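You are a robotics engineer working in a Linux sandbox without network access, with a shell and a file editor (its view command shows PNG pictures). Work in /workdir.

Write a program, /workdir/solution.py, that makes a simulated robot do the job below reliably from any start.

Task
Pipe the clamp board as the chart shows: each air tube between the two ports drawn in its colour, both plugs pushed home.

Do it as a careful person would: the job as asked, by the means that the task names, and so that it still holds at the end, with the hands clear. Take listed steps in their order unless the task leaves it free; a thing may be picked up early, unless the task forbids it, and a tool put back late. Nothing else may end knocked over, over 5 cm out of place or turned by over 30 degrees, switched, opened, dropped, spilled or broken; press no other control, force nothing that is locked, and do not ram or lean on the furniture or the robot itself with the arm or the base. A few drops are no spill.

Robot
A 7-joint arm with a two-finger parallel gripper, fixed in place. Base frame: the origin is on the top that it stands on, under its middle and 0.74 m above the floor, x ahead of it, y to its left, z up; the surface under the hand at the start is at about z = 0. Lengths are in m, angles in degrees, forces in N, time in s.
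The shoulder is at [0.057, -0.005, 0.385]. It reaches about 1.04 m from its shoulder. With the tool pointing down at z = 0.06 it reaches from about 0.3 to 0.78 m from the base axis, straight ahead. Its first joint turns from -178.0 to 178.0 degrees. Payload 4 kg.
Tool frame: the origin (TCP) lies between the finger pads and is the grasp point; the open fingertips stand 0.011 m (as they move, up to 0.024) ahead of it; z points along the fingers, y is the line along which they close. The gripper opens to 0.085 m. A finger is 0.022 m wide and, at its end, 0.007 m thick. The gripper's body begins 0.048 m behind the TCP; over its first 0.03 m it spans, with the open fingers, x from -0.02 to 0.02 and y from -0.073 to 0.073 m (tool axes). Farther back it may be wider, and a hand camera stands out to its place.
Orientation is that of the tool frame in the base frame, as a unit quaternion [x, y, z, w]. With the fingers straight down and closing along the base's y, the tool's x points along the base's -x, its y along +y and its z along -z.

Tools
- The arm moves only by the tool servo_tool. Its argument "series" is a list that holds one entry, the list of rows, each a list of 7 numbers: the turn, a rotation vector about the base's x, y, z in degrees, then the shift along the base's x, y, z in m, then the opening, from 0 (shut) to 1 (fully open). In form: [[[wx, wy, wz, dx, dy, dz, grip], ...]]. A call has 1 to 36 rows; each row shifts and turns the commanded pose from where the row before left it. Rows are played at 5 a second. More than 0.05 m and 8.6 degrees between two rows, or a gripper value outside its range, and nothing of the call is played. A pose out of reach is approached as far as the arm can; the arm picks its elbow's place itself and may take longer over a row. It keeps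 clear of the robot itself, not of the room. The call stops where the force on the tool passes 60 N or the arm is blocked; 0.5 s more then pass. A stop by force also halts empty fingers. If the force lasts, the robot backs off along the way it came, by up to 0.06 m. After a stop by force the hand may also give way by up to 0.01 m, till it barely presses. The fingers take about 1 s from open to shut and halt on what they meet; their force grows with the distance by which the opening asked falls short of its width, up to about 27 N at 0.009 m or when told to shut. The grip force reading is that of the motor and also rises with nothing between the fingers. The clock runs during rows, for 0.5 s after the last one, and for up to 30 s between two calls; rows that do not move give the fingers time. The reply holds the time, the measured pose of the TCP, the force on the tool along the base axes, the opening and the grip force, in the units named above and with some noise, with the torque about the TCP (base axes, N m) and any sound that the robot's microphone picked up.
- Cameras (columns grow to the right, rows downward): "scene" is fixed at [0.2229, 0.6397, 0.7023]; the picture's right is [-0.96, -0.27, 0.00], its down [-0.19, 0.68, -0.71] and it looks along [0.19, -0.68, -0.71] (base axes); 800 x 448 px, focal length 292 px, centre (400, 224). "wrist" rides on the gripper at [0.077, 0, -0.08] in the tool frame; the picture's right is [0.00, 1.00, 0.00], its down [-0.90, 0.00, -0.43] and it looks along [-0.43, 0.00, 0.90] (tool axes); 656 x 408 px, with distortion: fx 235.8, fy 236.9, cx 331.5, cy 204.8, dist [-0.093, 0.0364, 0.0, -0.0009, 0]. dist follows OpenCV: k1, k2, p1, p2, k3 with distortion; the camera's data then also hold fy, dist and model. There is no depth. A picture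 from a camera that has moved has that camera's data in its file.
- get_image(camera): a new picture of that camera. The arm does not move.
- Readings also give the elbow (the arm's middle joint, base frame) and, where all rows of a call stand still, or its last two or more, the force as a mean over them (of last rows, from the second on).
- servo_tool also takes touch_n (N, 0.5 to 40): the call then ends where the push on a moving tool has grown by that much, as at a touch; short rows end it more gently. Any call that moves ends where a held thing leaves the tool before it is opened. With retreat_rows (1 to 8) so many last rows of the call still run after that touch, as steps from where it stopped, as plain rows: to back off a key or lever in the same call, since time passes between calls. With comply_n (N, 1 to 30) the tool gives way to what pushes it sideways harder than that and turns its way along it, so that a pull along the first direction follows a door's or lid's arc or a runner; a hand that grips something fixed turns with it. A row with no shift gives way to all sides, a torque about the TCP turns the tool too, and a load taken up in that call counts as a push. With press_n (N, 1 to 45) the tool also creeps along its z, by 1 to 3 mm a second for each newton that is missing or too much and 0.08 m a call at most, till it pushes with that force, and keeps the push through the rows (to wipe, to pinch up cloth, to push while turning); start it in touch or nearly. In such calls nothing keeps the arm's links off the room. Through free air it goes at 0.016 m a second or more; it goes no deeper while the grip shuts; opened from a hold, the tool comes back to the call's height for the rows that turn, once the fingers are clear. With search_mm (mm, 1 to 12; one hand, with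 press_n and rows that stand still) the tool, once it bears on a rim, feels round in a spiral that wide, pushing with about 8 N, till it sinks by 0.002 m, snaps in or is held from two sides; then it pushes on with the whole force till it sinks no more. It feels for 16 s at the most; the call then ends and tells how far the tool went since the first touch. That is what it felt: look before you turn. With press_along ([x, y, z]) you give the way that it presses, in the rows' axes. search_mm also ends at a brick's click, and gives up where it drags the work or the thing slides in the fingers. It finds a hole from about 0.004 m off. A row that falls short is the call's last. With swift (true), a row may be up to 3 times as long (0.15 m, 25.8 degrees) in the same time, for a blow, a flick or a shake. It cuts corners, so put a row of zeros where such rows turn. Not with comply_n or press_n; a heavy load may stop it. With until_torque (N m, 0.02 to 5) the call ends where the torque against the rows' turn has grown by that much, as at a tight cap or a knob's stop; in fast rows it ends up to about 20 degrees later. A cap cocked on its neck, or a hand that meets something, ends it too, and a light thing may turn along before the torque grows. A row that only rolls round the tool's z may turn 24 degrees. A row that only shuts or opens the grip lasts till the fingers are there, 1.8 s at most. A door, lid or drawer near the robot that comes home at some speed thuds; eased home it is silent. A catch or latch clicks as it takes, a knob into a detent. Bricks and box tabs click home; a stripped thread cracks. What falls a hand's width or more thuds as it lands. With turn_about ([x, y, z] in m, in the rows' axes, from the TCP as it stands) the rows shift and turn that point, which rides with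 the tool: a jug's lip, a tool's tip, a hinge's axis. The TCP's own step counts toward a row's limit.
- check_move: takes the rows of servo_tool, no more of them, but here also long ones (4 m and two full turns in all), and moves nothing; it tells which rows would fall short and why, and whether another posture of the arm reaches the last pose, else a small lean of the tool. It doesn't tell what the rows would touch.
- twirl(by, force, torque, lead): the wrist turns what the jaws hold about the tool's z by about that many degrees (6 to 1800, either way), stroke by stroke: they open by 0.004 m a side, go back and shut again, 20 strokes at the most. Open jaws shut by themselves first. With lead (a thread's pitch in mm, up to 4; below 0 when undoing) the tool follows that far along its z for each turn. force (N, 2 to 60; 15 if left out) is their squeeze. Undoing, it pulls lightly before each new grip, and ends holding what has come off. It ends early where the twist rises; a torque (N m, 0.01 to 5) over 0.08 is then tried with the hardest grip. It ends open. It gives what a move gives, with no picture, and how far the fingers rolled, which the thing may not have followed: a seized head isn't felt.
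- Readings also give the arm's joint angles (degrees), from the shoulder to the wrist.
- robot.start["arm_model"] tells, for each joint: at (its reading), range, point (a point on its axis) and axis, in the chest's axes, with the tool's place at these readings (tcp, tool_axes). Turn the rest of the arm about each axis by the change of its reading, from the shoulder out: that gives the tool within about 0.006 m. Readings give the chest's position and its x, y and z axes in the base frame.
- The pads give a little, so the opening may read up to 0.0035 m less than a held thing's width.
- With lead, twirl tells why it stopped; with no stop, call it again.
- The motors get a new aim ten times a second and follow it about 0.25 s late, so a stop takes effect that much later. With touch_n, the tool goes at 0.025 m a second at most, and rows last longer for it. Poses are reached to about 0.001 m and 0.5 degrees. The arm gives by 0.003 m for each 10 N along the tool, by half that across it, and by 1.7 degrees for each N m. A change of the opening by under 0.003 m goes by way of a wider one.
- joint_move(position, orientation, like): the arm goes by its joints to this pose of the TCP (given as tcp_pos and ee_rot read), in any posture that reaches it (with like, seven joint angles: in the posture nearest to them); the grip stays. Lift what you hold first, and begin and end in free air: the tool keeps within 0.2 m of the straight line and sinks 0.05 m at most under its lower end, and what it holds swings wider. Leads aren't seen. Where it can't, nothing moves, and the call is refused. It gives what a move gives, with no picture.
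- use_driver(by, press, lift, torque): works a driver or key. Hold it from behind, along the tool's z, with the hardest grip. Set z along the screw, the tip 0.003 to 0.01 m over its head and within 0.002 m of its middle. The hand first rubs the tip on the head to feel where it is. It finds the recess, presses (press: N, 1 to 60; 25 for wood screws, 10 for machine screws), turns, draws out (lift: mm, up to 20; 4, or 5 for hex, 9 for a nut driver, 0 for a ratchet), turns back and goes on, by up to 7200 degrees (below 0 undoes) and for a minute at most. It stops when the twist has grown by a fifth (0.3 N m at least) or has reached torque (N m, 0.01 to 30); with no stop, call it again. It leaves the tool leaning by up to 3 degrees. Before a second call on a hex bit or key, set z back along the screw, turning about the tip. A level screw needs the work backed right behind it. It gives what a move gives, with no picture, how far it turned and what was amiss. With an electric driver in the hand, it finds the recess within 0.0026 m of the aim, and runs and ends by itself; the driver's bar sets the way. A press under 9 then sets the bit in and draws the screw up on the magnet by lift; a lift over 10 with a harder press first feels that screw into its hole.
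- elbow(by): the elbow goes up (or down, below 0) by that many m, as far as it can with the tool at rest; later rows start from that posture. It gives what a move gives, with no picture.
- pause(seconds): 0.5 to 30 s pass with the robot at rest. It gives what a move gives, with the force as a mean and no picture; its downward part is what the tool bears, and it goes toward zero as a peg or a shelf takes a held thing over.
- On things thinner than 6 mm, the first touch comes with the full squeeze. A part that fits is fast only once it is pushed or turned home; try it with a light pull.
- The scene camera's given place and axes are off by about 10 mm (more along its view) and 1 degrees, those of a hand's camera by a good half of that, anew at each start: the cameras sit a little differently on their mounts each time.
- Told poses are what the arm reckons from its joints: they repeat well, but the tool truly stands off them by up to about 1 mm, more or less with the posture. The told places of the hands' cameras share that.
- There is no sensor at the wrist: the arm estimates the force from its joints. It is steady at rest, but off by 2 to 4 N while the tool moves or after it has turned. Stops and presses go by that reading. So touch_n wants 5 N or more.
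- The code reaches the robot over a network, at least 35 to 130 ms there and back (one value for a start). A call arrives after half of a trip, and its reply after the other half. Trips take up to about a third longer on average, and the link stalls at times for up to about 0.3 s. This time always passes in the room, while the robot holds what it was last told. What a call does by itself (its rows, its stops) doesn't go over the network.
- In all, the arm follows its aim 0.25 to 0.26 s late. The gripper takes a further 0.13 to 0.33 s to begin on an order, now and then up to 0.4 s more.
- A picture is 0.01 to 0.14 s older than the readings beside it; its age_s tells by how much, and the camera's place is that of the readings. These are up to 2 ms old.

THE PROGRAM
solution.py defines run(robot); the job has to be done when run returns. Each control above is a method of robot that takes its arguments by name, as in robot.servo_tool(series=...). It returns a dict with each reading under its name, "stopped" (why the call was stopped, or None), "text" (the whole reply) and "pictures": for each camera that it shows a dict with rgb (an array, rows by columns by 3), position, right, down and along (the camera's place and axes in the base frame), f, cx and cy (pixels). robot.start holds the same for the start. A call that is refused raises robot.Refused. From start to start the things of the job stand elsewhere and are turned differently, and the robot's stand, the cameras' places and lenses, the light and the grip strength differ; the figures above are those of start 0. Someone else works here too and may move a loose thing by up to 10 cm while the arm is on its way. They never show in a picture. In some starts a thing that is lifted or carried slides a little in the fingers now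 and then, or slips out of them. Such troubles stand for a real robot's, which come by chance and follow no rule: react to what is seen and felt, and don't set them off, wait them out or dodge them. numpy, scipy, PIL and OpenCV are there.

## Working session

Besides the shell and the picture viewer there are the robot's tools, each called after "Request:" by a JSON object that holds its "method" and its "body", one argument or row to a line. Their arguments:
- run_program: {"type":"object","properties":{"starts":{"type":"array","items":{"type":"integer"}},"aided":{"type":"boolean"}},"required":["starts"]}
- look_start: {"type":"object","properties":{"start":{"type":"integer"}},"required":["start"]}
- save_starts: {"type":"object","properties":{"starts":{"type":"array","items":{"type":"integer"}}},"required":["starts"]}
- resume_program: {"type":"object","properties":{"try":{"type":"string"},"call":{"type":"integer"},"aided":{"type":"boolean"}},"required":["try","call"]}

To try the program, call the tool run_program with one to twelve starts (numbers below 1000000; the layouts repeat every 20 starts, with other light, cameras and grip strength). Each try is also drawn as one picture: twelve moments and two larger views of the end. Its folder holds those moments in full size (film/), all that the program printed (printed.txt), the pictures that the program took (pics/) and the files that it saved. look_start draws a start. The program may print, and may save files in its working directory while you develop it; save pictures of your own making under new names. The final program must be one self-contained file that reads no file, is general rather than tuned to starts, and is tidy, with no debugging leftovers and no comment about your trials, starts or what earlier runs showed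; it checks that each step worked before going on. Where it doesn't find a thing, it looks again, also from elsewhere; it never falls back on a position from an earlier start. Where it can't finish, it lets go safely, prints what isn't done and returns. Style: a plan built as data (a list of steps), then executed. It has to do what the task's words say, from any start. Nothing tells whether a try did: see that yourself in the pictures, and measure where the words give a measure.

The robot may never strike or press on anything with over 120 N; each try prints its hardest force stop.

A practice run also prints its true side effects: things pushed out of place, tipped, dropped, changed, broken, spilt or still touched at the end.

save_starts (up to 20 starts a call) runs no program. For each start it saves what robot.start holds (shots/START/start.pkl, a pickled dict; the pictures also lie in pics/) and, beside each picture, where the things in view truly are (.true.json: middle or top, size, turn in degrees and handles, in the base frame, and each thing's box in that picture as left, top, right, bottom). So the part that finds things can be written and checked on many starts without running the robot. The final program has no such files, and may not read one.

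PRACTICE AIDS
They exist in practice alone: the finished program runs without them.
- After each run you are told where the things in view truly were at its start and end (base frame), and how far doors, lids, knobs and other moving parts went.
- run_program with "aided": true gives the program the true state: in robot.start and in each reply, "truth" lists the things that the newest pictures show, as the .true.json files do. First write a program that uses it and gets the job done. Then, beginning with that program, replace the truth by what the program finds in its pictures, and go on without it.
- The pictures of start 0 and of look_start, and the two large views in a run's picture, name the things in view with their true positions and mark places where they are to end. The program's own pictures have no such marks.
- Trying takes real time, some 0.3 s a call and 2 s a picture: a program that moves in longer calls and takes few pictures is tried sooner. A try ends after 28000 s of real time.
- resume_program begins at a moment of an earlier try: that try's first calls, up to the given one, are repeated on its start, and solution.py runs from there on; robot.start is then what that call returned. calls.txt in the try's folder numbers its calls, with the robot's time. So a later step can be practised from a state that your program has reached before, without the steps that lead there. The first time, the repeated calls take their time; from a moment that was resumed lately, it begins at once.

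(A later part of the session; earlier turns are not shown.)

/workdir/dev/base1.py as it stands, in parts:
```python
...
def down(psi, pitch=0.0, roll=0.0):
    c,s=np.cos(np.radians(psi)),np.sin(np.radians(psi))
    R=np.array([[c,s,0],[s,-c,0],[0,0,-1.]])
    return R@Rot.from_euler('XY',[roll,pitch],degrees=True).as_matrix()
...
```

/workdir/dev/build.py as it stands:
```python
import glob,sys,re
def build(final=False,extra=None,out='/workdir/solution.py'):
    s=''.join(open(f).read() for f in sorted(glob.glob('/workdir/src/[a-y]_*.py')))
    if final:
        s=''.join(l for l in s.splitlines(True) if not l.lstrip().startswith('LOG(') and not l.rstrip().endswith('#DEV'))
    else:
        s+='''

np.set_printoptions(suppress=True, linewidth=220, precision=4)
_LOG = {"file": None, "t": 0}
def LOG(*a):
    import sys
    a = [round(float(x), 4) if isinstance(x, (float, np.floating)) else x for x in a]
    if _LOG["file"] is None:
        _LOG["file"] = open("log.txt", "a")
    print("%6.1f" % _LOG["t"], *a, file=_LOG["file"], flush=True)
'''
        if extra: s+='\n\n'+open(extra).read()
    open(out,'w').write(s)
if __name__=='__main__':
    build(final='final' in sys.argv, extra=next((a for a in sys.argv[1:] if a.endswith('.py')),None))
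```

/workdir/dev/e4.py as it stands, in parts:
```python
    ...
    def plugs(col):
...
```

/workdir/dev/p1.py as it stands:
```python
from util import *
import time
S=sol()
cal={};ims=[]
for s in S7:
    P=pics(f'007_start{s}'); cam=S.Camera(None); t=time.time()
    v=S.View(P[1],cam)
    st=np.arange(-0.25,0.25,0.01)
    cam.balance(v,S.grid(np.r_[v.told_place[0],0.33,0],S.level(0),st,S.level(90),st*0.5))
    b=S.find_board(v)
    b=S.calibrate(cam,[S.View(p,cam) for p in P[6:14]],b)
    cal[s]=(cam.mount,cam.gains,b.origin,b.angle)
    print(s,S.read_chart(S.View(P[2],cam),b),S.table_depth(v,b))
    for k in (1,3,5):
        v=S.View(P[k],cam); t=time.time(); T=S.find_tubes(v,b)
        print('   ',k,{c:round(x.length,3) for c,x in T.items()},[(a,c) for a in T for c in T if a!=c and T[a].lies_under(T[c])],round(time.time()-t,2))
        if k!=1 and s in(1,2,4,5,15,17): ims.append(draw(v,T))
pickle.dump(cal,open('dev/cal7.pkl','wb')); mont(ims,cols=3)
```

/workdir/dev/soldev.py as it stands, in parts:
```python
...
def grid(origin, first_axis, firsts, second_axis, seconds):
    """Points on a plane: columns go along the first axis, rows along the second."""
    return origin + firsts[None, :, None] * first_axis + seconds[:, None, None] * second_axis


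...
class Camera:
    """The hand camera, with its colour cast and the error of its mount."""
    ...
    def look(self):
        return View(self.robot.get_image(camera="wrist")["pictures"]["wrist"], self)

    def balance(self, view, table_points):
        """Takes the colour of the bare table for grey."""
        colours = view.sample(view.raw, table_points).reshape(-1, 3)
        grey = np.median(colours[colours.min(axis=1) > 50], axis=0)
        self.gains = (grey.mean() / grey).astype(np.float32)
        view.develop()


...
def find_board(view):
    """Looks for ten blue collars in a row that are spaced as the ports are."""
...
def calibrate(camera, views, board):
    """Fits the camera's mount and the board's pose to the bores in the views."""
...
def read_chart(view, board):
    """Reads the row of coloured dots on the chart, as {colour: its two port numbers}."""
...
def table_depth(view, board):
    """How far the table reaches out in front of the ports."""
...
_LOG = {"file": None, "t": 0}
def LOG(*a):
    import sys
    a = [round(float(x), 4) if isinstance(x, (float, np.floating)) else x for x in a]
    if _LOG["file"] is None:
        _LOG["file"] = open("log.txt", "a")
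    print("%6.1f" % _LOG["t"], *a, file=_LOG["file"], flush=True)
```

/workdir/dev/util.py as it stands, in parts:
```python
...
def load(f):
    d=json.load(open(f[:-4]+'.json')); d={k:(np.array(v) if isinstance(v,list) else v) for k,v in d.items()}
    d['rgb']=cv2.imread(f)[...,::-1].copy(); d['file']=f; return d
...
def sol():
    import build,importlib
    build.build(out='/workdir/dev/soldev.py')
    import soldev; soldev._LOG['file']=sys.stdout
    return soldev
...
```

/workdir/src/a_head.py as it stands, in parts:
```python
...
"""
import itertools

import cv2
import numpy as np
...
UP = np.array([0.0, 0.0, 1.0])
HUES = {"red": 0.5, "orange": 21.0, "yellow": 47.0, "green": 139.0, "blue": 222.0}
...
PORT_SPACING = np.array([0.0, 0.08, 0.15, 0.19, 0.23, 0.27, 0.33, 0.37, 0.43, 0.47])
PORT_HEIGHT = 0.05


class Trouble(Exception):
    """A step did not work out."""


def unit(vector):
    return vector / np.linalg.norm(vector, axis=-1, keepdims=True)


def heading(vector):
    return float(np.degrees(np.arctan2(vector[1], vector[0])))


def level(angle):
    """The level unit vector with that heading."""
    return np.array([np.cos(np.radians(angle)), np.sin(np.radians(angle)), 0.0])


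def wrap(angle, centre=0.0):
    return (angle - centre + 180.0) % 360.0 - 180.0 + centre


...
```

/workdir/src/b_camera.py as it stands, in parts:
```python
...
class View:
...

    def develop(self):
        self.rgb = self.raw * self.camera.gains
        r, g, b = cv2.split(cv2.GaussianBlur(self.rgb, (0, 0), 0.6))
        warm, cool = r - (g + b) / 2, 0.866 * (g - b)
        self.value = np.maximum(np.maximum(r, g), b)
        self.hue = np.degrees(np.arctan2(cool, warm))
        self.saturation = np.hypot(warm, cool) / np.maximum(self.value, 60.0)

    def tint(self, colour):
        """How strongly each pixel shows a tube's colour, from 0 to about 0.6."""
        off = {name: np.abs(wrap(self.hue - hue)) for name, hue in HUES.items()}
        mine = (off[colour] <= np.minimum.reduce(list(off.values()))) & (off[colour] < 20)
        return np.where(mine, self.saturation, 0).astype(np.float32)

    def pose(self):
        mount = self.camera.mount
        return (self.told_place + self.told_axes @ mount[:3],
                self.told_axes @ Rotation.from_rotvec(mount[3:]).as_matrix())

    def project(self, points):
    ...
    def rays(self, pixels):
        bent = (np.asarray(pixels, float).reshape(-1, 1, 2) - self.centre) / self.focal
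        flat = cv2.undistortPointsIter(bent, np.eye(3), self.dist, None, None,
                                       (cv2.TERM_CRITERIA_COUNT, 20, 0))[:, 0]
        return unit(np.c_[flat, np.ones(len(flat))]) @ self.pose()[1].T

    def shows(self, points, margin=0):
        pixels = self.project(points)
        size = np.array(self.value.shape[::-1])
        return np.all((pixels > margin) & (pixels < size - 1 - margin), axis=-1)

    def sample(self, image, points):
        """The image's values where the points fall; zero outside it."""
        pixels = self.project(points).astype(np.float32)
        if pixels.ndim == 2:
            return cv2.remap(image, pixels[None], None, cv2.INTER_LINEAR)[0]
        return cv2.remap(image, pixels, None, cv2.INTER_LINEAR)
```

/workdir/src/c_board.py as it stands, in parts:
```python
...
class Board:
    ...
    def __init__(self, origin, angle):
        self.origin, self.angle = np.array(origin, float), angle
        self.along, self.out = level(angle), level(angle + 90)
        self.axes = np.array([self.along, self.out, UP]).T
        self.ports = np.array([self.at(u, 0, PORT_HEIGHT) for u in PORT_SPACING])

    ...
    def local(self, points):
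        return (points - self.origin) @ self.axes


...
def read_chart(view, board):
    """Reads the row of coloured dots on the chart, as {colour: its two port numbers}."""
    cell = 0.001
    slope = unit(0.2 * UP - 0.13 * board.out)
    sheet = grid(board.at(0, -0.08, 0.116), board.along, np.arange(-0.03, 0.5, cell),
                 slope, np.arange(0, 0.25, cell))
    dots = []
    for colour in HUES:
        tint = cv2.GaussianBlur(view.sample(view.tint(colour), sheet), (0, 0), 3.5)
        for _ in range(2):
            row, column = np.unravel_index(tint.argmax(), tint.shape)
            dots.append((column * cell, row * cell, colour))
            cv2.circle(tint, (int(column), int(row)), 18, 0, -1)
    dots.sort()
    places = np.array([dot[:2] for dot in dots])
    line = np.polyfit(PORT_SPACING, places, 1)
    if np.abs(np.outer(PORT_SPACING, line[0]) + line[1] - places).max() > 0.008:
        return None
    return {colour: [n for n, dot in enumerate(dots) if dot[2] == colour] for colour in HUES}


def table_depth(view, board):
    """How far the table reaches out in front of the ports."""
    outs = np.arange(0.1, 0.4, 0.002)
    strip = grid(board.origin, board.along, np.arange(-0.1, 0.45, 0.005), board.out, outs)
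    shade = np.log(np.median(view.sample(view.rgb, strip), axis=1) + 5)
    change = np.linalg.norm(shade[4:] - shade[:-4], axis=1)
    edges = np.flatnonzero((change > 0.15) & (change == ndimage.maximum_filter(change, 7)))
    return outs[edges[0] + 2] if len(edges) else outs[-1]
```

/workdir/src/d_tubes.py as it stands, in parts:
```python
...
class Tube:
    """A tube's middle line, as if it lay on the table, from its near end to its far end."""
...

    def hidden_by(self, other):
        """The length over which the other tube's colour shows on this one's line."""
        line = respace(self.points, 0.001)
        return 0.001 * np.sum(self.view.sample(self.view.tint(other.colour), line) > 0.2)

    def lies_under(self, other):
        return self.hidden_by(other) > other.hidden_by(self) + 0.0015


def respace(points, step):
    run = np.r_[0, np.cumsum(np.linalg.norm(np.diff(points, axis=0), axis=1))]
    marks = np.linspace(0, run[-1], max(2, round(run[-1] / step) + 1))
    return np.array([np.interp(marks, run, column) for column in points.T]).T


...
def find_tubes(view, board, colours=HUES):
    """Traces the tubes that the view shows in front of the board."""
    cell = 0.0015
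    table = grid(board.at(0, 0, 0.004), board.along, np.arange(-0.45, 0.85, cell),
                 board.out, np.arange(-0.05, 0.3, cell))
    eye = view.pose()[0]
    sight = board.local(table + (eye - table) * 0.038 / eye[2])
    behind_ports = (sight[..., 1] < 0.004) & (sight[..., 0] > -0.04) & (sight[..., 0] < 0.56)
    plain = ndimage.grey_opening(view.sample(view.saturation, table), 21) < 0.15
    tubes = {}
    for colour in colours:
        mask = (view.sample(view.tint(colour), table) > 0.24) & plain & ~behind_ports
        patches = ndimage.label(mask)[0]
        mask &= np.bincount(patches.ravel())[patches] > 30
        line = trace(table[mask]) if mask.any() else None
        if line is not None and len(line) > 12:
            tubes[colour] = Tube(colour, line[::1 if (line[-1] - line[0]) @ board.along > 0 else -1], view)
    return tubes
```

View /workdir/v/z.png

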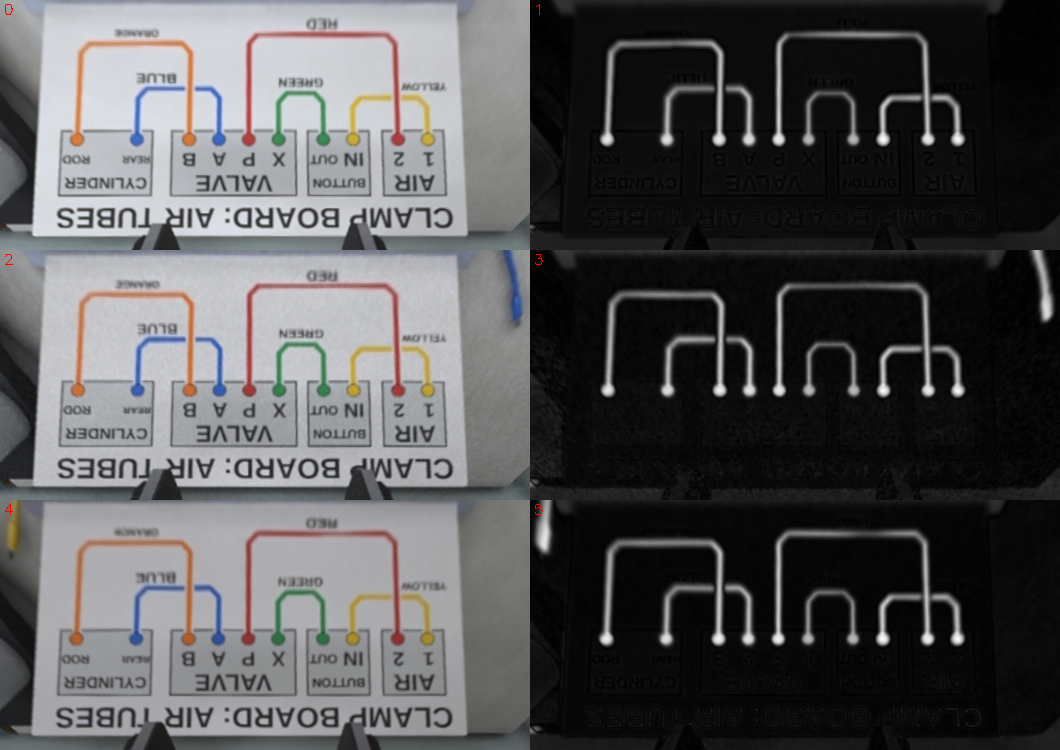

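```bash
cd /workdir && python3 - <<'EOF'
s=open('src/c_board.py').read()
s=s.replace("np.arange(-0.03, 0.5, cell)","np.arange(0.015, 0.425, cell)")
s=s.replace("""    shade = np.log(np.median(view.sample(view.rgb, strip), axis=1) + 5)
""","""    bare = ndimage.median_filter(view.sample(view.rgb, strip), (21, 1, 1))
    shade = np.log(np.median(bare, axis=1) + 5)
""").replace("np.arange(-0.1, 0.45, 0.005)","np.arange(-0.2, 0.6, 0.005)")
s=s.replace("""        self.along, self.out =""","""        self.depth = 0.3
        self.along, self.out =""")
open('src/c_board.py','w').write(s)
s=open('src/b_camera.py').read()
s=s.replace("""        self.value = np.maximum(np.maximum(r, g), b)
        self.hue = np.degrees(np.arctan2(cool, warm))
        self.saturation = np.hypot(warm, cool) / np.maximum(self.value, 60.0)

    def tint(self, colour):
        \"\"\"How strongly each pixel shows a tube's colour, from 0 to about 0.6.\"\"\"
        off = {name: np.abs(wrap(self.hue - hue)) for name, hue in HUES.items()}
        mine = (off[colour] <= np.minimum.reduce(list(off.values()))) & (off[colour] < 20)
        return np.where(mine, self.saturation, 0).astype(np.float32)
""","""        self.saturation = np.hypot(warm, cool) / np.maximum(np.maximum(r, g), np.maximum(b, 60))
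        hue = np.degrees(np.arctan2(cool, warm))
        offs = [np.abs(wrap(hue - own)) for own in HUES.values()]
        least = np.minimum(np.minimum.reduce(offs), 20)
        self.tints = {colour: self.saturation * (off <= least) for colour, off in zip(HUES, offs)}
""").replace("    def develop(self):\n","    def develop(self):\n        \"\"\"Works out how strongly each pixel shows each tube's colour, from 0 to about 0.6.\"\"\"\n").replace("self.value.shape","self.saturation.shape")
open('src/b_camera.py','w').write(s)
import re
for f in ('src/c_board.py','src/d_tubes.py'):
    s=open(f).read()
    s=re.sub(r'\.tint\(([^()]*)\)',r'.tints[\1]',s)
    s=s.replace("np.arange(-0.05, 0.3, cell)","np.arange(-0.05, board.depth - 0.002, cell)")
    s=s.replace("""        line = respace(self.points, 0.001)
        return 0.001 * np.sum(self.view.sample(self.view.tints[other.colour], line) > 0.2)""","""        line = respace(self.outline, 0.001)
        shown = self.view.sample(self.view.tints[other.colour], line) > 0.2
        return 0.001 * np.sum(shown & (other.distance(line) < 0.008))""")
    s=s.replace("""    def hidden_by(self, other):""","""    def distance(self, points):
        return cKDTree(self.outline[:, :2]).query(points[..., :2])[0]

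    def hidden_by(self, other):""")
    open(f,'w').write(s)
s=open('src/a_head.py').read()
s=s.replace("import itertools\n","import itertools\nfrom collections import namedtuple\n")
s=s.replace('''PORT_HEIGHT = 0.05
''','''PORT_HEIGHT = 0.05
BOARD_BOXES = [((-0.010, -0.020, 0.040), (0.480, 0.000, 0.060)),
               ((-0.075, -0.055, 0.030), (0.515, -0.015, 0.075)),
               ((-0.090, -0.080, 0.000), (0.505, -0.050, 0.120))]

# A tube's build: a coloured sleeve and a bare stem at each end.
TUBE_LENGTH, TUBE_RADIUS = 0.394, 0.00325
SLEEVE_LENGTH, SLEEVE_RADIUS = 0.028, 0.005
STEM_LENGTH = 0.0125

# The robot's build.  The hand's boxes are in tool axes, with the fingers ajar.
STAND_BOXES = [((-0.20, -0.10, 0.0), (0.125, 0.225, 0.11)), ((-0.09, 0.15, 0.0), (-0.025, 0.215, 1.0))]
HAND_BOXES = [((-0.011, -0.019, 0.015), (0.011, 0.019, 0.022)),
              ((-0.012, -0.026, -0.018), (0.012, 0.026, 0.015)),
              ((-0.020, -0.044, -0.036), (0.020, 0.044, -0.018)),
              ((-0.020, -0.067, -0.090), (0.020, 0.067, -0.036)),
              ((-0.060, -0.047, -0.200), (0.115, 0.047, -0.078))]
FIRST_AXIS, REACH = np.array([0.06, 0.0]), (0.25, 0.705)
FINGER_LENGTH = 0.0238
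AJAR = 0.26
''')
open('src/a_head.py','w').write(s)
EOF
cat > src/e_plug.py <<'EOF'


# ---------------------------------------------------------------- plugs

class Plug(namedtuple("Plug", "front way")):
    """The middle of a sleeve's front face and the way that its stem points."""

    def behind(self, length):
        return self.front - np.multiply.outer(length, self.way)

    def changed(self, change):
        """Shifted along itself, sideways and upward, then swung sideways and upward."""
        side = unit(np.cross(UP, self.way))
        axes = np.array([self.way, side, np.cross(self.way, side)])
        return Plug(self.front + change[:3] @ axes, unit(self.way + change[3:5] @ axes[1:]))

    def pass_by(self, eye, rays):
        """For each sight line: by how much it misses the plug, and how far behind its front."""
        start = eye - self.front
        back, slope = -start @ self.way, -rays @ self.way
        across, drift = start + back * self.way, rays + slope[:, None] * self.way
        nearest = -drift @ across / np.maximum(np.sum(drift ** 2, axis=1), 1e-6)
        depth = nearest[:, None] + np.linspace(-0.006, 0.006, 13)
        behind = back + depth * slope[:, None]
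        radius = np.interp(behind, [SLEEVE_LENGTH, SLEEVE_LENGTH + 0.004], [SLEEVE_RADIUS, TUBE_RADIUS])
        aside = np.linalg.norm(across + depth[..., None] * drift[:, None], axis=-1)
        return np.maximum(aside - radius, -behind).min(axis=1), behind[:, 6]


class Silhouette:
    """The pixels of one view round a plug, and which of them have its colour."""

    def __init__(self, view, colour, plug, ahead=0.007):
        ends = view.project(plug.behind(np.array([-0.01, 0.05])))
        height, width = view.saturation.shape
        low = np.clip(ends.min(axis=0) - 22, 0, [width - 2, height - 2]).astype(int)
        high = np.clip(ends.max(axis=0) + 22, low + 1, [width, height]).astype(int)
        pixels = np.mgrid[low[0]:high[0], low[1]:high[1]].reshape(2, -1).T
        self.eye, rays = view.pose()[0], view.rays(pixels)
        miss, behind = plug.pass_by(self.eye, rays)
        own = ndimage.grey_closing(view.tints[colour], 4)[pixels[:, 1], pixels[:, 0]]
        foreign = ndimage.grey_opening(view.saturation - view.tints[colour], 3) > 0.25
        foreign = ndimage.binary_dilation(foreign)[pixels[:, 1], pixels[:, 0]]
        keep = (miss < 0.005) & (behind > -ahead) & (behind < 0.043) & ~foreign
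        full = max(np.percentile(own[keep], 80), 0.35) if keep.any() else 1.0
        self.rays, self.filled = rays[keep], np.clip((own[keep] / full - 0.25) / 0.5, 0, 1)

    def errors(self, plug, blur, swell=0.0):
        miss = plug.pass_by(self.eye, self.rays)[0]
        return 0.5 - 0.5 * np.tanh((miss - swell) / blur) - self.filled


def fit_plug(views, colour, plug, stiffness=(100, 100, 300, 2, 10), ahead=0.007):
    """Fits a plug to its outlines in the views; also gives the worst view's share of wrong pixels."""
    for blur in (0.0012, 0.0005):
        outlines = [Silhouette(view, colour, plug, ahead) for view in views]

        def errors(change):
            return np.concatenate([outline.errors(plug.changed(change), blur, change[5]) for outline in outlines]
                                  + [change * [*stiffness, 3000]])

        change = least_squares(errors, np.zeros(6), x_scale=[1e-3, 1e-3, 1e-3, 0.05, 0.05, 1e-3],
                               ftol=1e-3, max_nfev=15).x
        plug = plug.changed(change)
    return plug, max(np.mean(np.abs(outline.errors(plug, blur, change[5])) > 0.6) if len(outline.rays) > 100 else 1.0
                     for outline in outlines)


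def raise_plug(views, colour, plug):
    """Slides a plug along the first view's sight lines to where the other views see it too."""
    eye = views[0].pose()[0]
    front, rear = plug.behind(np.array([0.0, 0.03]))
    spots = np.r_[np.arange(0.002, 0.04, 0.004), -0.006, -0.01]
    weights = np.where(spots > 0, 1.0, -1.0)
    tints = [cv2.GaussianBlur(view.tints[colour], (0, 0), 2) for view in views]
    options = []
    for rise, tilt in itertools.product(np.arange(0, 0.06, 0.002), np.arange(-0.009, 0.016, 0.003)):
        ends = [end + (eye - end) * lift / (eye - end)[2] for end, lift in ((front, rise), (rear, rise + tilt))]
        options.append(Plug(ends[0], unit(ends[0] - ends[1])))
    lines = np.array([option.behind(spots) for option in options])
    return options[np.argmax(sum(view.sample(tint, lines) @ weights for view, tint in zip(views, tints)))]
EOF
cat > src/f_arm.py <<'EOF'


# ---------------------------------------------------------------- the arm

class Pose(namedtuple("Pose", "place turn pitch", defaults=[0.0])):
    """The hand, fingers down.  turn is the heading of its camera side; pitch raises that side."""

    @property
    def axes(self):
        upright = np.array([level(self.turn), level(self.turn - 90), -UP]).T
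        return upright @ Rotation.from_euler("y", self.pitch, degrees=True).as_matrix()

    def shifted(self, shift):
        return self._replace(place=self.place + shift)

    def at_height(self, height):
        return self._replace(place=np.array([*self.place[:2], height]))


class Arm:
    """Moves the hand through poses and keeps the newest readings."""

    def __init__(self, robot):
        self.robot = robot
        self.grip = 1.0
        self.note(robot.start)

    def note(self, reply):
        place = np.array(reply["tcp_pos"], float)
        self.axes = Rotation.from_quat(reply["ee_rot"]).as_matrix()
        wound = heading(place[:2] - FIRST_AXIS) + reply["joint angles"][6]
        self.pose = Pose(place, wrap(heading(self.axes[:, 1]) + 90, wound), np.degrees(np.arcsin(self.axes[2, 0])))
        self.gap = reply["finger_gap"]
        _LOG["t"] = reply["time"]  #DEV

    def play(self, rows, touch=None):
        """Plays rows.  A stop is trouble, unless a touch was looked for."""
        guard = {"touch_n": touch} if touch else {}
        for first in range(0, len(rows), 36):
            series = [[[float(x) for x in (*row, self.grip)] for row in rows[first:first + 36]]]
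            try:
                reply = self.robot.servo_tool(series=series, **guard)
            except self.robot.Refused as refusal:
                raise Trouble(f"a move was refused: {refusal}")
            self.note(reply)
            LOG("      at", self.pose.place, round(self.pose.turn, 1), round(self.pose.pitch, 1), "F", reply["wrist_force"], "gap", self.gap, reply["stopped"] or "", reply.get("heard") or "", touch or "")
            if reply["stopped"] and not touch:
                raise Trouble(f"a move stopped: {reply['stopped']}")
            if reply["stopped"]:
                break
        return reply

    def move(self, *poses, step=0.04, wait=0, touch=None):
        rows, last, axes = [], self.pose, self.axes
        for goal in poses:
            shift, turn, pitch = (new - old for new, old in zip(goal, last))
            count = int(max(1, np.ceil(np.linalg.norm(shift) / step), np.ceil(np.hypot(turn, pitch) / 7)))
            for share in np.arange(1, count + 1) / count:
                new = Pose(None, last.turn + share * turn, last.pitch + share * pitch).axes
                swing = Rotation.from_matrix(new @ axes.T).as_rotvec(degrees=True)
                rows.append([*swing * 8.5 / max(np.linalg.norm(swing), 8.5), *shift / count])
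                axes = new
            last = goal
        return self.play(rows + [[0] * 6] * wait, touch)

    def settle(self, pose):
        """Takes out what is left of the way to a pose."""
        for _ in range(3):
            if np.linalg.norm(self.pose.place - pose.place) > 0.0005:
                self.move(pose, wait=1)
        if np.linalg.norm(self.pose.place - pose.place) > 0.003:
            raise Trouble("the hand does not get to its place")

    def set_grip(self, grip):
        self.grip = grip
        return self.play([[0] * 6] * 3)


def room_for(pose, board):
    """How far the hand stays from the board and the robot's stand; below zero where it is out of reach."""
    hand = pose.place + HAND_POINTS @ pose.axes.T
    wrist = pose.place - 0.3 * pose.axes[:, 2]
    if not REACH[0] < np.linalg.norm(wrist[:2] - FIRST_AXIS) < REACH[1]:
        return -1.0
    return min(np.linalg.norm(points - np.clip(points, low, high), axis=1).min()
               for points, boxes in ((board.local(hand), BOARD_BOXES), (hand, STAND_BOXES)) for low, high in boxes)


HAND_POINTS = np.array([point for box in HAND_BOXES for point in itertools.product(*np.linspace(*box, 5).T)])
EOF
cat > dev/p4.py <<'EOF'
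from util import *
import time
S=sol()
L=pickle.load(open('runs/003_start0/log.pkl','rb'))
L=[l for l in L if l['cam']=='wrist']
for i,l in enumerate(L): print(i,l['p'],round(S.heading(l['R'][:,0])),l['gap'])
L4=[l for l in pickle.load(open('runs/004_start0/log.pkl','rb')) if l['cam']=='wrist']
for i,l in enumerate(L4): print(i,l['p'],round(S.heading(l['R'][:,0])),l['gap'])
EOF
python3 dev/p4.py;  python3 dev/p1.py | grep -v calibrate | grep -v '^    [15]' | cut -c1-170
```

```text
0 [0.5004 0.3297 0.4192] 90 0.0853
1 [0.4995 0.3304 0.25  ] 90 0.0853
2 [0.2994 0.3    0.1008] 90 0.0853
3 [0.5002 0.2997 0.0992] 90 0.0853
4 [0.6999 0.3002 0.0996] 90 0.0853
5 [0.7001 0.2699 0.051 ] 90 0.0428
6 [0.4993 0.2689 0.0503] 90 0.0428
7 [0.3004 0.2704 0.0503] 90 0.0428
8 [0.4998 0.3004 0.0708] 90 0.0848
9 [0.4994 0.2703 0.0581] 90 0.0848
10 [0.5001 0.2997 0.121 ] 90 0.0101
11 [0.5008 0.3001 0.1203] 30 0.0
12 [0.4986 0.2994 0.12  ] 150 0.0853
13 [0.4597 0.3192 0.0498] 0 0.0853
14 [0.4595 0.3201 0.0202] 0 0.0853
0 [0.4587 0.3193 0.0265] 8 0.03
1 [0.4586 0.319  0.0264] 8 0.0097
2 [0.458  0.3192 0.07  ] 8 0.0097
3 [0.4493 0.2654 0.0712] 90 0.0097
4 [0.4497 0.2449 0.0718] 90 0.0097
5 [0.4498 0.245  0.0717] 90 0.0256
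6 [0.445  0.2291 0.1188] 89 0.0256
1 {'red': [4, 8], 'orange': [0, 2], 'yellow': [7, 9], 'green': [5, 6], 'blue': [1, 3]} 0.2620000000000001
    3 {'red': 0.156, 'orange': 0.396, 'yellow': 0.312, 'green': 0.396, 'blue': 0.4} [] 0.12
2 {'red': [4, 8], 'orange': [0, 2], 'yellow': [7, 9], 'green': [5, 6], 'blue': [1, 3]} 0.2580000000000001
    3 {'red': 0.308, 'orange': 0.396, 'yellow': 0.224, 'green': 0.396, 'blue': 0.204} [('orange', 'blue')] 0.11
4 {'red': [4, 8], 'orange': [0, 2], 'yellow': [7, 9], 'green': [5, 6], 'blue': [1, 3]} 0.2620000000000001
    3 {'red': 0.144, 'orange': 0.4, 'yellow': 0.304, 'green': 0.396, 'blue': 0.396} [('orange', 'blue')] 0.12
5 {'red': [4, 8], 'orange': [0, 2], 'yellow': [7, 9], 'green': [5, 6], 'blue': [1, 3]} 0.2600000000000001
    3 {'red': 0.132, 'orange': 0.4, 'yellow': 0.26, 'green': 0.396, 'blue': 0.396} [] 0.12
9 {'red': [4, 8], 'orange': [0, 2], 'yellow': [7, 9], 'green': [5, 6], 'blue': [1, 3]} 0.2600000000000001
    3 {'red': 0.252, 'orange': 0.4, 'yellow': 0.196, 'green': 0.396, 'blue': 0.4} [('blue', 'green')] 0.11
11 {'red': [4, 8], 'orange': [0, 2], 'yellow': [7, 9], 'green': [5, 6], 'blue': [1, 3]} 0.2600000000000001
    3 {'red': 0.184, 'orange': 0.4, 'yellow': 0.324, 'green': 0.396, 'blue': 0.4} [] 0.12
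12 {'red': [4, 8], 'orange': [0, 2], 'yellow': [7, 9], 'green': [5, 6], 'blue': [1, 3]} 0.2580000000000001
    3 {'red': 0.176, 'orange': 0.4, 'yellow': 0.304, 'green': 0.396, 'blue': 0.396} [] 0.12
14 {'red': [4, 8], 'orange': [0, 2], 'yellow': [7, 9], 'green': [5, 6], 'blue': [1, 3]} 0.2620000000000001
    3 {'red': 0.2, 'orange': 0.4, 'yellow': 0.344, 'green': 0.396, 'blue': 0.4} [] 0.12
15 {'red': [4, 8], 'orange': [0, 2], 'yellow': [7, 9], 'green': [5, 6], 'blue': [1, 3]} 0.2600000000000001
    3 {'red': 0.12, 'orange': 0.4, 'yellow': 0.232, 'green': 0.396, 'blue': 0.208} [('green', 'orange')] 0.11
17 {'red': [4, 8], 'orange': [0, 2], 'yellow': [7, 9], 'green': [5, 6], 'blue': [1, 3]} 0.2620000000000001
    3 {'red': 0.376, 'orange': 0.4, 'yellow': 0.236, 'green': 0.396, 'blue': 0.4} [('orange', 'green')] 0.13
```

```bash
cd /workdir && cat > src/g_job.py <<'EOF'


# ---------------------------------------------------------------- the job

Lane = namedtuple("Lane", "end out")  # a straight place for a tube: u of its far end, and v


class Job:
    """The steps of the job, and what has been learnt about the scene."""

    def __init__(self, robot):
        self.arm, self.camera = Arm(robot), Camera(robot)
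        self.board = None
        self.chart = {}
        self.lanes = {}
        self.seated = set()

    # ---- getting about and looking

    def facing_board(self, u, v, z, turn=0.0, pitch=0.0):
        return Pose(self.board.at(u, v, z), self.board.angle + 90 + turn, pitch)

    def travel(self, pose):
        """Goes to a pose by way of a height that clears the tubes."""
        here = self.arm.pose
        self.arm.move(*([here.at_height(0.11)] if here.place[2] < 0.1 else []), pose, wait=1)

    def look_from(self, pose):
        self.travel(pose)
        return self.camera.look()

    def survey(self):
        """All tubes in front of the board, each from the view that shows it best."""
        spots = [self.facing_board(u, 0.10, 0.24) for u in (0.36, -0.01)]
        spots.sort(key=lambda spot: np.linalg.norm(spot.place - self.arm.pose.place))
        sightings = [tube for spot in spots for tube in find_tubes(self.look_from(spot), self.board).values()]
        sightings.sort(key=lambda tube: min(tube.length, TUBE_LENGTH - 0.005)
                       - 0.1 * np.linalg.norm(tube.points.mean(axis=0) - tube.view.told_place))
        return {tube.colour: tube for tube in sightings}

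    # ---- the board and its chart

    def locate_board(self):
        arm = self.arm
        arm.move(arm.pose.at_height(0.43))
        for bearing in (40, 60, 15, -15, -45, 90):
            goal = Pose(np.array([*FIRST_AXIS, 0.43]) + 0.5 * level(bearing), bearing + 50)
            arm.move(goal, wait=1)
            view = self.camera.look()
            steps = np.arange(-0.15, 0.15, 0.005)
            self.camera.balance(view, grid(goal.at_height(0).place, level(0), steps, level(90), steps))
            self.board = find_board(view)
            if self.board:
                break
        else:
            raise Trouble("the board was not found")
        arm.move(self.facing_board(0.235, 0.1, 0.43), self.facing_board(0.45, 0.06, 0.15))
        views = []
        for u, turn, pitch in ((0.45, 0, 0), (0.35, 0, -35), (0.31, -40, -10), (0.21, 0, 0),
                               (0.13, 40, -10), (0.11, 0, -35), (0.04, 0, 0)):
            arm.move(self.facing_board(u, 0.06, 0.09, turn, pitch), wait=1)
            views.append(self.camera.look())
        self.board = calibrate(self.camera, views, self.board)
        self.board.depth = table_depth(view, self.board)

    def study_chart(self):
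        for u, v in ((0.235, -0.13), (0.22, -0.09), (0.25, -0.17)):
            front = self.facing_board(u, 0.06, 0.42)
            self.arm.move(front, self.facing_board(u, v, 0.42), wait=1)
            chart = read_chart(self.camera.look(), self.board)
            self.arm.move(front)
            if chart:
                break
        else:
            raise Trouble("the chart could not be read")
        self.chart = {colour: chart[colour][::-1] for colour in sorted(chart, key=lambda c: -max(chart[c]))}
        outs = min(self.board.depth, 0.3) * np.array([0.25, 0.42, 0.6, 0.735, 0.87])
        self.lanes = {colour: Lane(end, out) for colour, end, out in zip(self.chart, (0.15, 0.1, 0.09, 0.09, 0.09), outs)}
        LOG("chart", self.chart, self.board.depth)

    # ---- gripping

    def grip_at(self, pose, least, most):
        """Comes down on a pose from just above it, shuts the fingers and checks their gap."""
        arm = self.arm
        arm.move(pose.shifted(0.012 * UP), step=0.015)
        arm.settle(pose.shifted(0.012 * UP))
        if arm.move(pose, step=0.004, touch=12)["stopped"] and arm.pose.place[2] > pose.place[2] + 0.0015:
            raise Trouble("something is under the fingers")
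        arm.set_grip(0.0)
        if not least < arm.gap < most:
            raise Trouble("the fingers did not close on one tube")

    def let_go(self):
        """Opens the fingers, near the table if they hold something, and lifts the hand."""
        arm = self.arm
        if arm.grip == 0 and arm.gap > 0.002 and arm.pose.place[2] > 0.05:
            u, v, z = self.board.local(arm.pose.place)
            arm.move(arm.pose._replace(place=self.board.at(u, max(v, 0.07), z)), step=0.01, touch=20)
            arm.move(arm.pose.at_height(0.04), step=0.005, touch=10)
        arm.set_grip(AJAR)
        arm.move(arm.pose.at_height(max(arm.pose.place[2], 0.12)), step=0.025)

    # ---- laying the loose tubes side by side

    def lane_points(self, lane):
        return np.array([self.board.at(u, lane.out, 0) for u in lane.end - np.arange(-0.01, TUBE_LENGTH + 0.01, 0.004)])

    def in_the_way(self, lane, tubes):
        return [tube for tube in tubes if tube.distance(self.lane_points(lane)).min() < 0.014]

    def in_lane(self, tube):
        lane = self.lanes[tube.colour]
        u, v, _ = self.board.local(tube.points).T
        return tube.length > TUBE_LENGTH - 0.02 and np.abs(v - lane.out).max() < 0.018 and abs(u[-1] - lane.end) < 0.05

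    def hand_on_tube(self, tube, index):
        turn = self.board.angle + (heading(tube.tangents[index]) - self.board.angle + 35) % 180 - 35
        return Pose(tube.points[index], turn).at_height(self.board.origin[2] + FINGER_LENGTH)

    def best_hold(self, tube, others, wanted):
        """The point of a tube, near the wanted length from its near end, with room for the fingers."""
        scores = {}
        for index in range(4, len(tube.points) - 4, 2):
            pose = self.hand_on_tube(tube, index)
            fingers = pose.place + HAND_POINTS[:125] @ pose.axes.T
            gap = min([other.distance(fingers).min() for other in others], default=1.0)
            if gap > 0.005 and room_for(pose, self.board) > 0.004:
                scores[index] = 15 * min(gap, 0.012) - abs(index * Tube.STEP - wanted)
        return max(scores, key=scores.get, default=None)

    def take_tube(self, tube, index):
        pose = self.hand_on_tube(tube, index)
        self.arm.grip = AJAR
        near = find_tubes(self.look_from(pose.at_height(0.11)), self.board, [tube.colour]).get(tube.colour)
        if near is None or near.distance(pose.place) > 0.008:
            raise Trouble("the tube is not where it was")
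        miss = near.points[np.linalg.norm(near.points - pose.place, axis=1).argmin()] - pose.place
        self.grip_at(pose.shifted(pose.axes[:, 1] * (miss @ pose.axes[:, 1])), 0.002, 0.0112)

    def move_tube(self, tube, index, lane):
        """Takes a tube at one of its points and lays it in a lane."""
        board, arm = self.board, self.arm
        self.take_tube(tube, index)
        held = index * Tube.STEP
        u, v, _ = board.local(arm.pose.place)
        last_u = max(lane.end - (TUBE_LENGTH - held), -0.21)
        LOG("move", tube.colour, "held", held, "from", u, v, "to", last_u, lane)
        if abs(held - TUBE_LENGTH / 2) < 0.04:
            turn = arm.pose.turn - wrap(heading(tube.points[-1] - tube.points[0]) - board.angle)
            path = [arm.pose.at_height(0.15), Pose(board.at(last_u, lane.out, 0.15), turn)]
        else:
            turn = arm.pose.turn - wrap(heading(tube.tangents[index]) - board.angle)
            entry = max(last_u + 0.3 * np.sign(TUBE_LENGTH / 2 - held), -0.1)
            path = [arm.pose.at_height(0.07), Pose(board.at(entry, lane.out, 0.09), turn),
                    Pose(board.at(last_u, lane.out, 0.06), turn)]
        for pose in path:  #DEV
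            arm.move(pose, step=0.025); arm.robot.get_image(camera="scene")  #DEV
        path = []  #DEV
        arm.move(*path, Pose(board.at(last_u, lane.out, FINGER_LENGTH + 0.008), turn), step=0.025)
        self.let_go()

    def next_move(self, tubes, tries):
        """Which tube to move next, where to hold it and where to lay it; None when all lie well."""
        board = self.board
        loose = [tube for colour, tube in tubes.items() if self.seated.isdisjoint(self.chart[colour])]
        astray = [tube for tube in loose if not self.in_lane(tube)]
        blockers = {tube: [other for other in self.in_the_way(self.lanes[tube.colour], astray) if other is not tube]
                    for tube in astray}
        options = []
        for tube in astray:
            others = [other for other in tubes.values() if other is not tube]
            lane = self.lanes[tube.colour]
            cost = 10 * sum(tube.lies_under(other) for other in others) + 1.5 * tries.count(tube.colour)
            if blockers[tube]:
                hinders = any(tube in blockers[other] or other.lies_under(tube) for other in blockers[tube])
                cost += 3 if hinders else 8
                spare = [Lane(end, own.out) for end in (0.12, 0.25, 0.35, 0.45) for own in self.lanes.values()]
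                lane = min(spare, key=lambda place: sum(5 if other in blockers[tube] or other not in astray else 1
                                                        for other in self.in_the_way(place, others))
                           + 5 * any(self.lanes[other.colour].out == place.out for other in blockers[tube]))
            far = board.local(tube.points[0])[0] - (lane.end - TUBE_LENGTH) > 0.3
            index = self.best_hold(tube, others, 0.09 if far else TUBE_LENGTH / 2)
            LOG("   option", tube.colour, "len", tube.length, board.local(tube.points[[0, len(tube.points) // 2, -1]])[:, :2].ravel(), "cost", cost, index, [b.colour for b in blockers[tube]])
            if index is not None and tries.count(tube.colour) < 4:
                options.append((cost - lane.out, tube, index, lane))
        return min(options, key=lambda option: option[0])[1:] if options else None

    def lay_out(self):
        tries = []
        while (move := self.next_move(self.survey(), tries)) is not None:
            tries.append(move[0].colour)
            try:
                self.move_tube(*move)
            except Trouble as trouble:
                print(f"Moving the {move[0].colour} tube: {trouble}.")
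                self.let_go()

    # ---- plugging in

    def hand_on_plug(self, plug):
        pose = Pose(plug.behind(0.0175), wrap(heading(-plug.way), self.board.angle + 80),
                    -np.degrees(np.arcsin(plug.way[2])))
        return pose.shifted(-(FINGER_LENGTH - SLEEVE_RADIUS) * pose.axes[:, 2])

    def in_hand(self, colour, held):
        """Where the hand camera sees the held plug, in tool axes."""
        place, axes = self.arm.pose.place, self.arm.axes
        plug, wrong = fit_plug([self.camera.look()], colour, Plug(place + axes @ held.front, axes @ held.way))
        seen = Plug((plug.front - place) @ axes, plug.way @ axes)
        LOG("in hand", seen.front, seen.way, wrong)
        return seen

    def take_plug(self, colour):
        """Grips a tube's next free plug by its sleeve and gives its pose in tool axes."""
        board, arm = self.board, self.arm
        tube = self.survey().get(colour)
        if tube is None:
            raise Trouble("the tube is not to be seen")
        used = [board.ports[number] for number in self.chart[colour] if number in self.seated]
        plug = max(tube.plugs(), key=lambda end: np.linalg.norm(end.front - used[0])) if used else tube.plugs()[1]
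        over = self.hand_on_plug(plug).at_height(0.115)
        side = over.axes[:, 1] * np.sign(over.axes[:, 1] @ board.out)
        arm.grip = AJAR
        views = [self.look_from(over.shifted(shift * side)) for shift in (0.055, 0.0)][::-1]
        near = find_tubes(views[0], board, [colour]).get(colour)
        ends = [end for end in near.plugs() if np.linalg.norm(end.front - plug.front) < 0.04] if near else []
        if not ends:
            raise Trouble("the plug is not where it was")
        plug, wrong = fit_plug(views, colour, raise_plug(views, colour, ends[0]))
        LOG("plug", colour, plug.front, plug.way, wrong)
        arm.move(self.hand_on_plug(plug).shifted(0.03 * UP), wait=1)
        views.append(self.camera.look())
        plug, wrong = fit_plug(views, colour, plug)
        LOG("plug", colour, plug.front, plug.way, wrong)
        if wrong > 0.12:
            raise Trouble("the plug is not seen clearly")
        height = board.local(plug.behind(0.0175))[2]
        if height < SLEEVE_RADIUS + 0.002:
            plug = plug.changed(np.array([0, 0, SLEEVE_RADIUS - height, 0, 0]))
        self.grip_at(self.hand_on_plug(plug), 0.008, 0.0112)
        flat = np.array([1, 0, 1])
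        held = Plug((plug.front - arm.pose.place) @ arm.axes * flat, unit(plug.way @ arm.axes * flat))
        LOG("held", held.front, held.way)
        self.in_hand(colour, held)
        return held

    def connect(self, colour, number):
        board, arm = self.board, self.arm
        held = self.take_plug(colour)
        port_u = PORT_SPACING[number]
        u, v, _ = board.local(arm.pose.place)
        path = [arm.pose.at_height(0.105)]
        if self.seated.isdisjoint(self.chart[colour]) and u < port_u - 0.08:
            path.append(self.facing_board(port_u - 0.06, v, 0.105, 85))
        arm.move(*path, self.facing_board(port_u, 0.06, 0.1), step=0.025)

        def at_depth(depth):
            pose = Pose(board.ports[number] - depth * board.out, board.angle + 90)
            return pose.shifted(-pose.axes @ held.behind(-STEM_LENGTH))

        def depth():
            return (at_depth(0).place - arm.pose.place) @ board.out

        arm.move(at_depth(-0.006), step=0.015, wait=1)
        arm.settle(at_depth(-0.006))
        self.in_hand(colour, held)
        arm.move(at_depth(0.008), step=0.003, touch=15)
        LOG("depth", depth())
        if depth() < 0.003:
            arm.move(at_depth(-0.02), step=0.005)
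            raise Trouble("the plug missed the bore")
        reply = arm.move(arm.pose.shifted(-0.024 * board.out), step=0.003, touch=17)
        LOG("depth", depth(), reply.get("heard"))
        if depth() < STEM_LENGTH - 0.002:
            raise Trouble("the plug did not go home")
        self.seated.add(number)
        arm.set_grip(AJAR)
        self.let_go()
        self.camera.look()  #DEV


def attempt(job, action, arguments):
    for _ in range(3):
        try:
            action(*arguments)
            return True
        except Trouble as trouble:
            print(action.__name__, arguments, trouble)
            LOG("TROUBLE", action.__name__, arguments, trouble)
            job.let_go()
    return False


def run(robot):
    job = Job(robot)
    for action in (job.locate_board, job.study_chart, job.lay_out):
        attempt(job, action, ())
    for colour, numbers in job.chart.items():
        for number in numbers:
            attempt(job, job.connect, (colour, number))
    job.survey()
    print(sorted(job.seated))
EOF
python3 - <<'EOF'
s=open('/workdir/src/d_tubes.py').read()
s=s.replace("""    def distance(self, points):""","""    def plugs(self):
        return [Plug(self.points[end], unit(self.points[end] - self.points[inner])) for end, inner in ((0, 7), (-1, -8))]

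    def distance(self, points):""")
open('/workdir/src/d_tubes.py','w').write(s)
EOF
python3 dev/build.py && python3 -c "import solution"
```

```text
(no output)
```

Request:
{"method": "run_program", "body": {
  "starts": [5,9,1],
  "aided": true
}}

```text
start 5: the program ran to its end; ended at 830 s after 612 calls; force stops 0; side effects: none; picture: runs/008_start5/film.png
truly, at the start (base frame, m): green air tube middle [0.743, 0.415, 0.004]; green tube plug middle [0.928, 0.394, 0.005], turned -93.0 degrees; green tube plug middle [0.558, 0.445, 0.005], turned 77.0 degrees; red air tube middle [0.141, 0.328, 0.004]; red tube plug middle [0.325, 0.295, 0.005], turned -97.0 degrees; red tube plug middle [-0.041, 0.369, 0.005], turned 72.0 degrees; orange air tube middle [0.627, 0.256, 0.004]; orange tube plug middle [0.814, 0.264, 0.005], turned -83.0 degrees; orange tube plug middle [0.44, 0.256, 0.005], turned 86.0 degrees; yellow air tube middle [0.296, 0.366, 0.004]; yellow tube plug middle [0.482, 0.388, 0.005], turned -79.0 degrees; yellow tube plug middle [0.11, 0.351, 0.005], turned 91.0 degrees; blue air tube middle [0.625, 0.299, 0.004]; blue tube plug middle [0.812, 0.291, 0.005], turned -90.0 degrees; blue tube plug middle [0.439, 0.316, 0.005], turned 83.0 degrees
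truly, at the end (base frame, m): green air tube middle [0.192, 0.388, 0.004]; green tube plug middle [0.379, 0.398, 0.005], turned -90.0 degrees; green tube plug middle [0.005, 0.378, 0.005], turned 95.0 degrees; red air tube middle [0.59, 0.326, 0.044]; red tube plug middle [0.69, 0.238, 0.05], turned 180.0 degrees; red tube plug middle [0.49, 0.238, 0.05], turned -179.0 degrees; orange air tube middle [0.627, 0.256, 0.004]; orange tube plug middle [0.814, 0.265, 0.005], turned -86.0 degrees; orange tube plug middle [0.44, 0.256, 0.005], turned 90.0 degrees; yellow air tube middle [0.701, 0.417, 0.018]; yellow tube plug middle [0.73, 0.238, 0.05], turned 178.0 degrees; blue air tube middle [0.259, 0.387, 0.023]; blue tube plug middle [0.34, 0.238, 0.05], turned 175.0 degrees; blue tube plug middle [0.105, 0.478, 0.005], turned -113.0 degrees
connect ('yellow', 7) the hand does not get to its place
connect ('yellow', 7) the hand does not get to its place
connect ('yellow', 7) the hand does not get to its place
connect ('green', 6) something is under the fingers
connect ('green', 6) something is under the fingers
connect ('green', 6) something is under the fingers
connect ('green', 5) something is under the fingers
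connect ('green', 5) something is under the fingers
connect ('green', 5) something is under the fingers
connect ('blue', 3) the fingers did not close on one tube
connect ('blue', 3) the fingers did not close on one tube
connect ('blue', 3) the fingers did not close on one tube
connect ('blue', 1) the fingers did not close on one tube
connect ('blue', 1) the plug missed the bore
connect ('orange', 2) the hand does not get to its place
connect ('orange', 2) the hand does not get to its place
connect ('orange', 2) the hand does not get to its place
connect ('orange', 0) the fingers did not close on one tube
connect ('orange', 0) the hand does not get to its place
connect ('orange', 0) the hand does not get to its place
[1, 4, 8, 9]

start 9: the program ran to its end; ended at 741 s after 535 calls; force stops 0; side effects: none; picture: runs/008_start9/film.png
truly, at the start (base frame, m): green air tube middle [0.61, 0.326, 0.006]; green tube plug middle [0.776, 0.407, 0.005], turned -59.0 degrees; green tube plug middle [0.43, 0.282, 0.005], turned 100.0 degrees; red air tube middle [0.325, 0.413, 0.004]; red tube plug middle [0.511, 0.427, 0.005], turned -82.0 degrees; red tube plug middle [0.138, 0.406, 0.005], turned 86.0 degrees; orange air tube middle [0.634, 0.437, 0.004]; orange tube plug middle [0.821, 0.443, 0.005], turned -83.0 degrees; orange tube plug middle [0.447, 0.439, 0.005], turned 86.0 degrees; yellow air tube middle [0.22, 0.339, 0.004]; yellow tube plug middle [0.407, 0.344, 0.005], turned -84.0 degrees; yellow tube plug middle [0.033, 0.342, 0.005], turned 85.0 degrees; blue air tube middle [0.678, 0.33, 0.004]; blue tube plug middle [0.862, 0.297, 0.005], turned -105.0 degrees; blue tube plug middle [0.492, 0.353, 0.005], turned 82.0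 degrees
truly, at the end (base frame, m): green air tube middle [0.486, 0.363, 0.029]; green tube plug middle [0.59, 0.238, 0.05], turned -179.0 degrees; green tube plug middle [0.314, 0.398, 0.005], turned 97.0 degrees; red air tube middle [0.59, 0.326, 0.044]; red tube plug middle [0.69, 0.238, 0.05], turned -179.0 degrees; red tube plug middle [0.49, 0.238, 0.05], turned -180.0 degrees; orange air tube middle [0.398, 0.418, 0.017]; orange tube plug middle [0.41, 0.238, 0.05], turned 1.0 degrees; orange tube plug middle [0.376, 0.57, -0.077], turned -115.0 degrees; yellow air tube middle [0.679, 0.336, 0.039]; yellow tube plug middle [0.73, 0.238, 0.05], turned -179.0 degrees; yellow tube plug middle [0.63, 0.238, 0.05], turned -179.0 degrees; blue air tube middle [0.159, 0.415, 0.004]; blue tube plug middle [0.347, 0.411, 0.005], turned 91.0 degrees; blue tube plug middle [-0.028, 0.417, 0.005], turned -93.0 degrees
connect ('yellow', 7) the fingers did not close on one tube
connect ('yellow', 7) a move stopped: stopped in row 2: the held thing left the tool; the commanded pose is now the measured one
connect ('green', 5) the fingers did not close on one tube
connect ('green', 5) the fingers did not close on one tube
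connect ('green', 5) something is under the fingers
connect ('blue', 3) something is under the fingers
connect ('blue', 3) something is under the fingers
connect ('blue', 3) something is under the fingers
connect ('blue', 1) something is under the fingers
connect ('blue', 1) something is under the fingers
connect ('blue', 1) something is under the fingers
connect ('orange', 0) the fingers did not close on one tube
connect ('orange', 0) the fingers did not close on one tube
connect ('orange', 0) the fingers did not close on one tube
[2, 4, 6, 7, 8, 9]

start 1: the program ran to its end; ended at 582 s after 467 calls; force stops 0; side effects: clamp orange tube a on the floor; clamp orange tube b on the floor; picture: runs/008_start1/film.png
truly, at the start (base frame, m): green air tube middle [0.75, 0.393, 0.004]; green tube plug middle [0.937, 0.403, 0.005], turned -83.0 degrees; green tube plug middle [0.563, 0.392, 0.005], turned 87.0 degrees; red air tube middle [0.179, 0.367, 0.004]; red tube plug middle [0.358, 0.423, 0.005], turned -69.0 degrees; red tube plug middle [-0.002, 0.319, 0.005], turned 99.0 degrees; orange air tube middle [0.648, 0.367, 0.004]; orange tube plug middle [0.834, 0.346, 0.005], turned -92.0 degrees; orange tube plug middle [0.463, 0.396, 0.005], turned 77.0 degrees; yellow air tube middle [0.266, 0.283, 0.004]; yellow tube plug middle [0.452, 0.308, 0.005], turned -78.0 degrees; yellow tube plug middle [0.08, 0.267, 0.005], turned 91.0 degrees; blue air tube middle [0.67, 0.277, 0.004]; blue tube plug middle [0.857, 0.289, 0.005], turned -83.0 degrees; blue tube plug middle [0.483, 0.274, 0.005], turned 89.0 degrees
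truly, at the end (base frame, m): green air tube middle [0.561, 0.337, 0.047]; green tube plug middle [0.59, 0.238, 0.05], turned 0.0 degrees; green tube plug middle [0.53, 0.238, 0.05], turned 1.0 degrees; red air tube middle [0.59, 0.326, 0.044]; red tube plug middle [0.69, 0.238, 0.05], turned -179.0 degrees; red tube plug middle [0.49, 0.238, 0.05], turned 177.0 degrees; orange air tube middle [-0.056, 0.559, -0.736]; yellow air tube middle [0.68, 0.336, 0.04]; yellow tube plug middle [0.73, 0.238, 0.05], turned 1.0 degrees; yellow tube plug middle [0.63, 0.238, 0.05], turned 1.0 degrees; blue air tube middle [0.67, 0.277, 0.004]; blue tube plug middle [0.857, 0.289, 0.005], turned -83.0 degrees; blue tube plug middle [0.483, 0.274, 0.005], turned 89.0 degrees
connect ('green', 5) the fingers did not close on one tube
connect ('green', 5) the fingers did not close on one tube
connect ('blue', 3) the hand does not get to its place
connect ('blue', 3) the hand does not get to its place
connect ('blue', 3) the hand does not get to its place
connect ('blue', 1) the hand does not get to its place
connect ('blue', 1) the hand does not get to its place
connect ('blue', 1) the hand does not get to its place
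connect ('orange', 2) the tube is not to be seen
connect ('orange', 2) the tube is not to be seen
connect ('orange', 2) the tube is not to be seen
connect ('orange', 0) the tube is not to be seen
connect ('orange', 0) the tube is not to be seen
connect ('orange', 0) the tube is not to be seen
[4, 5, 6, 7, 8, 9]
```

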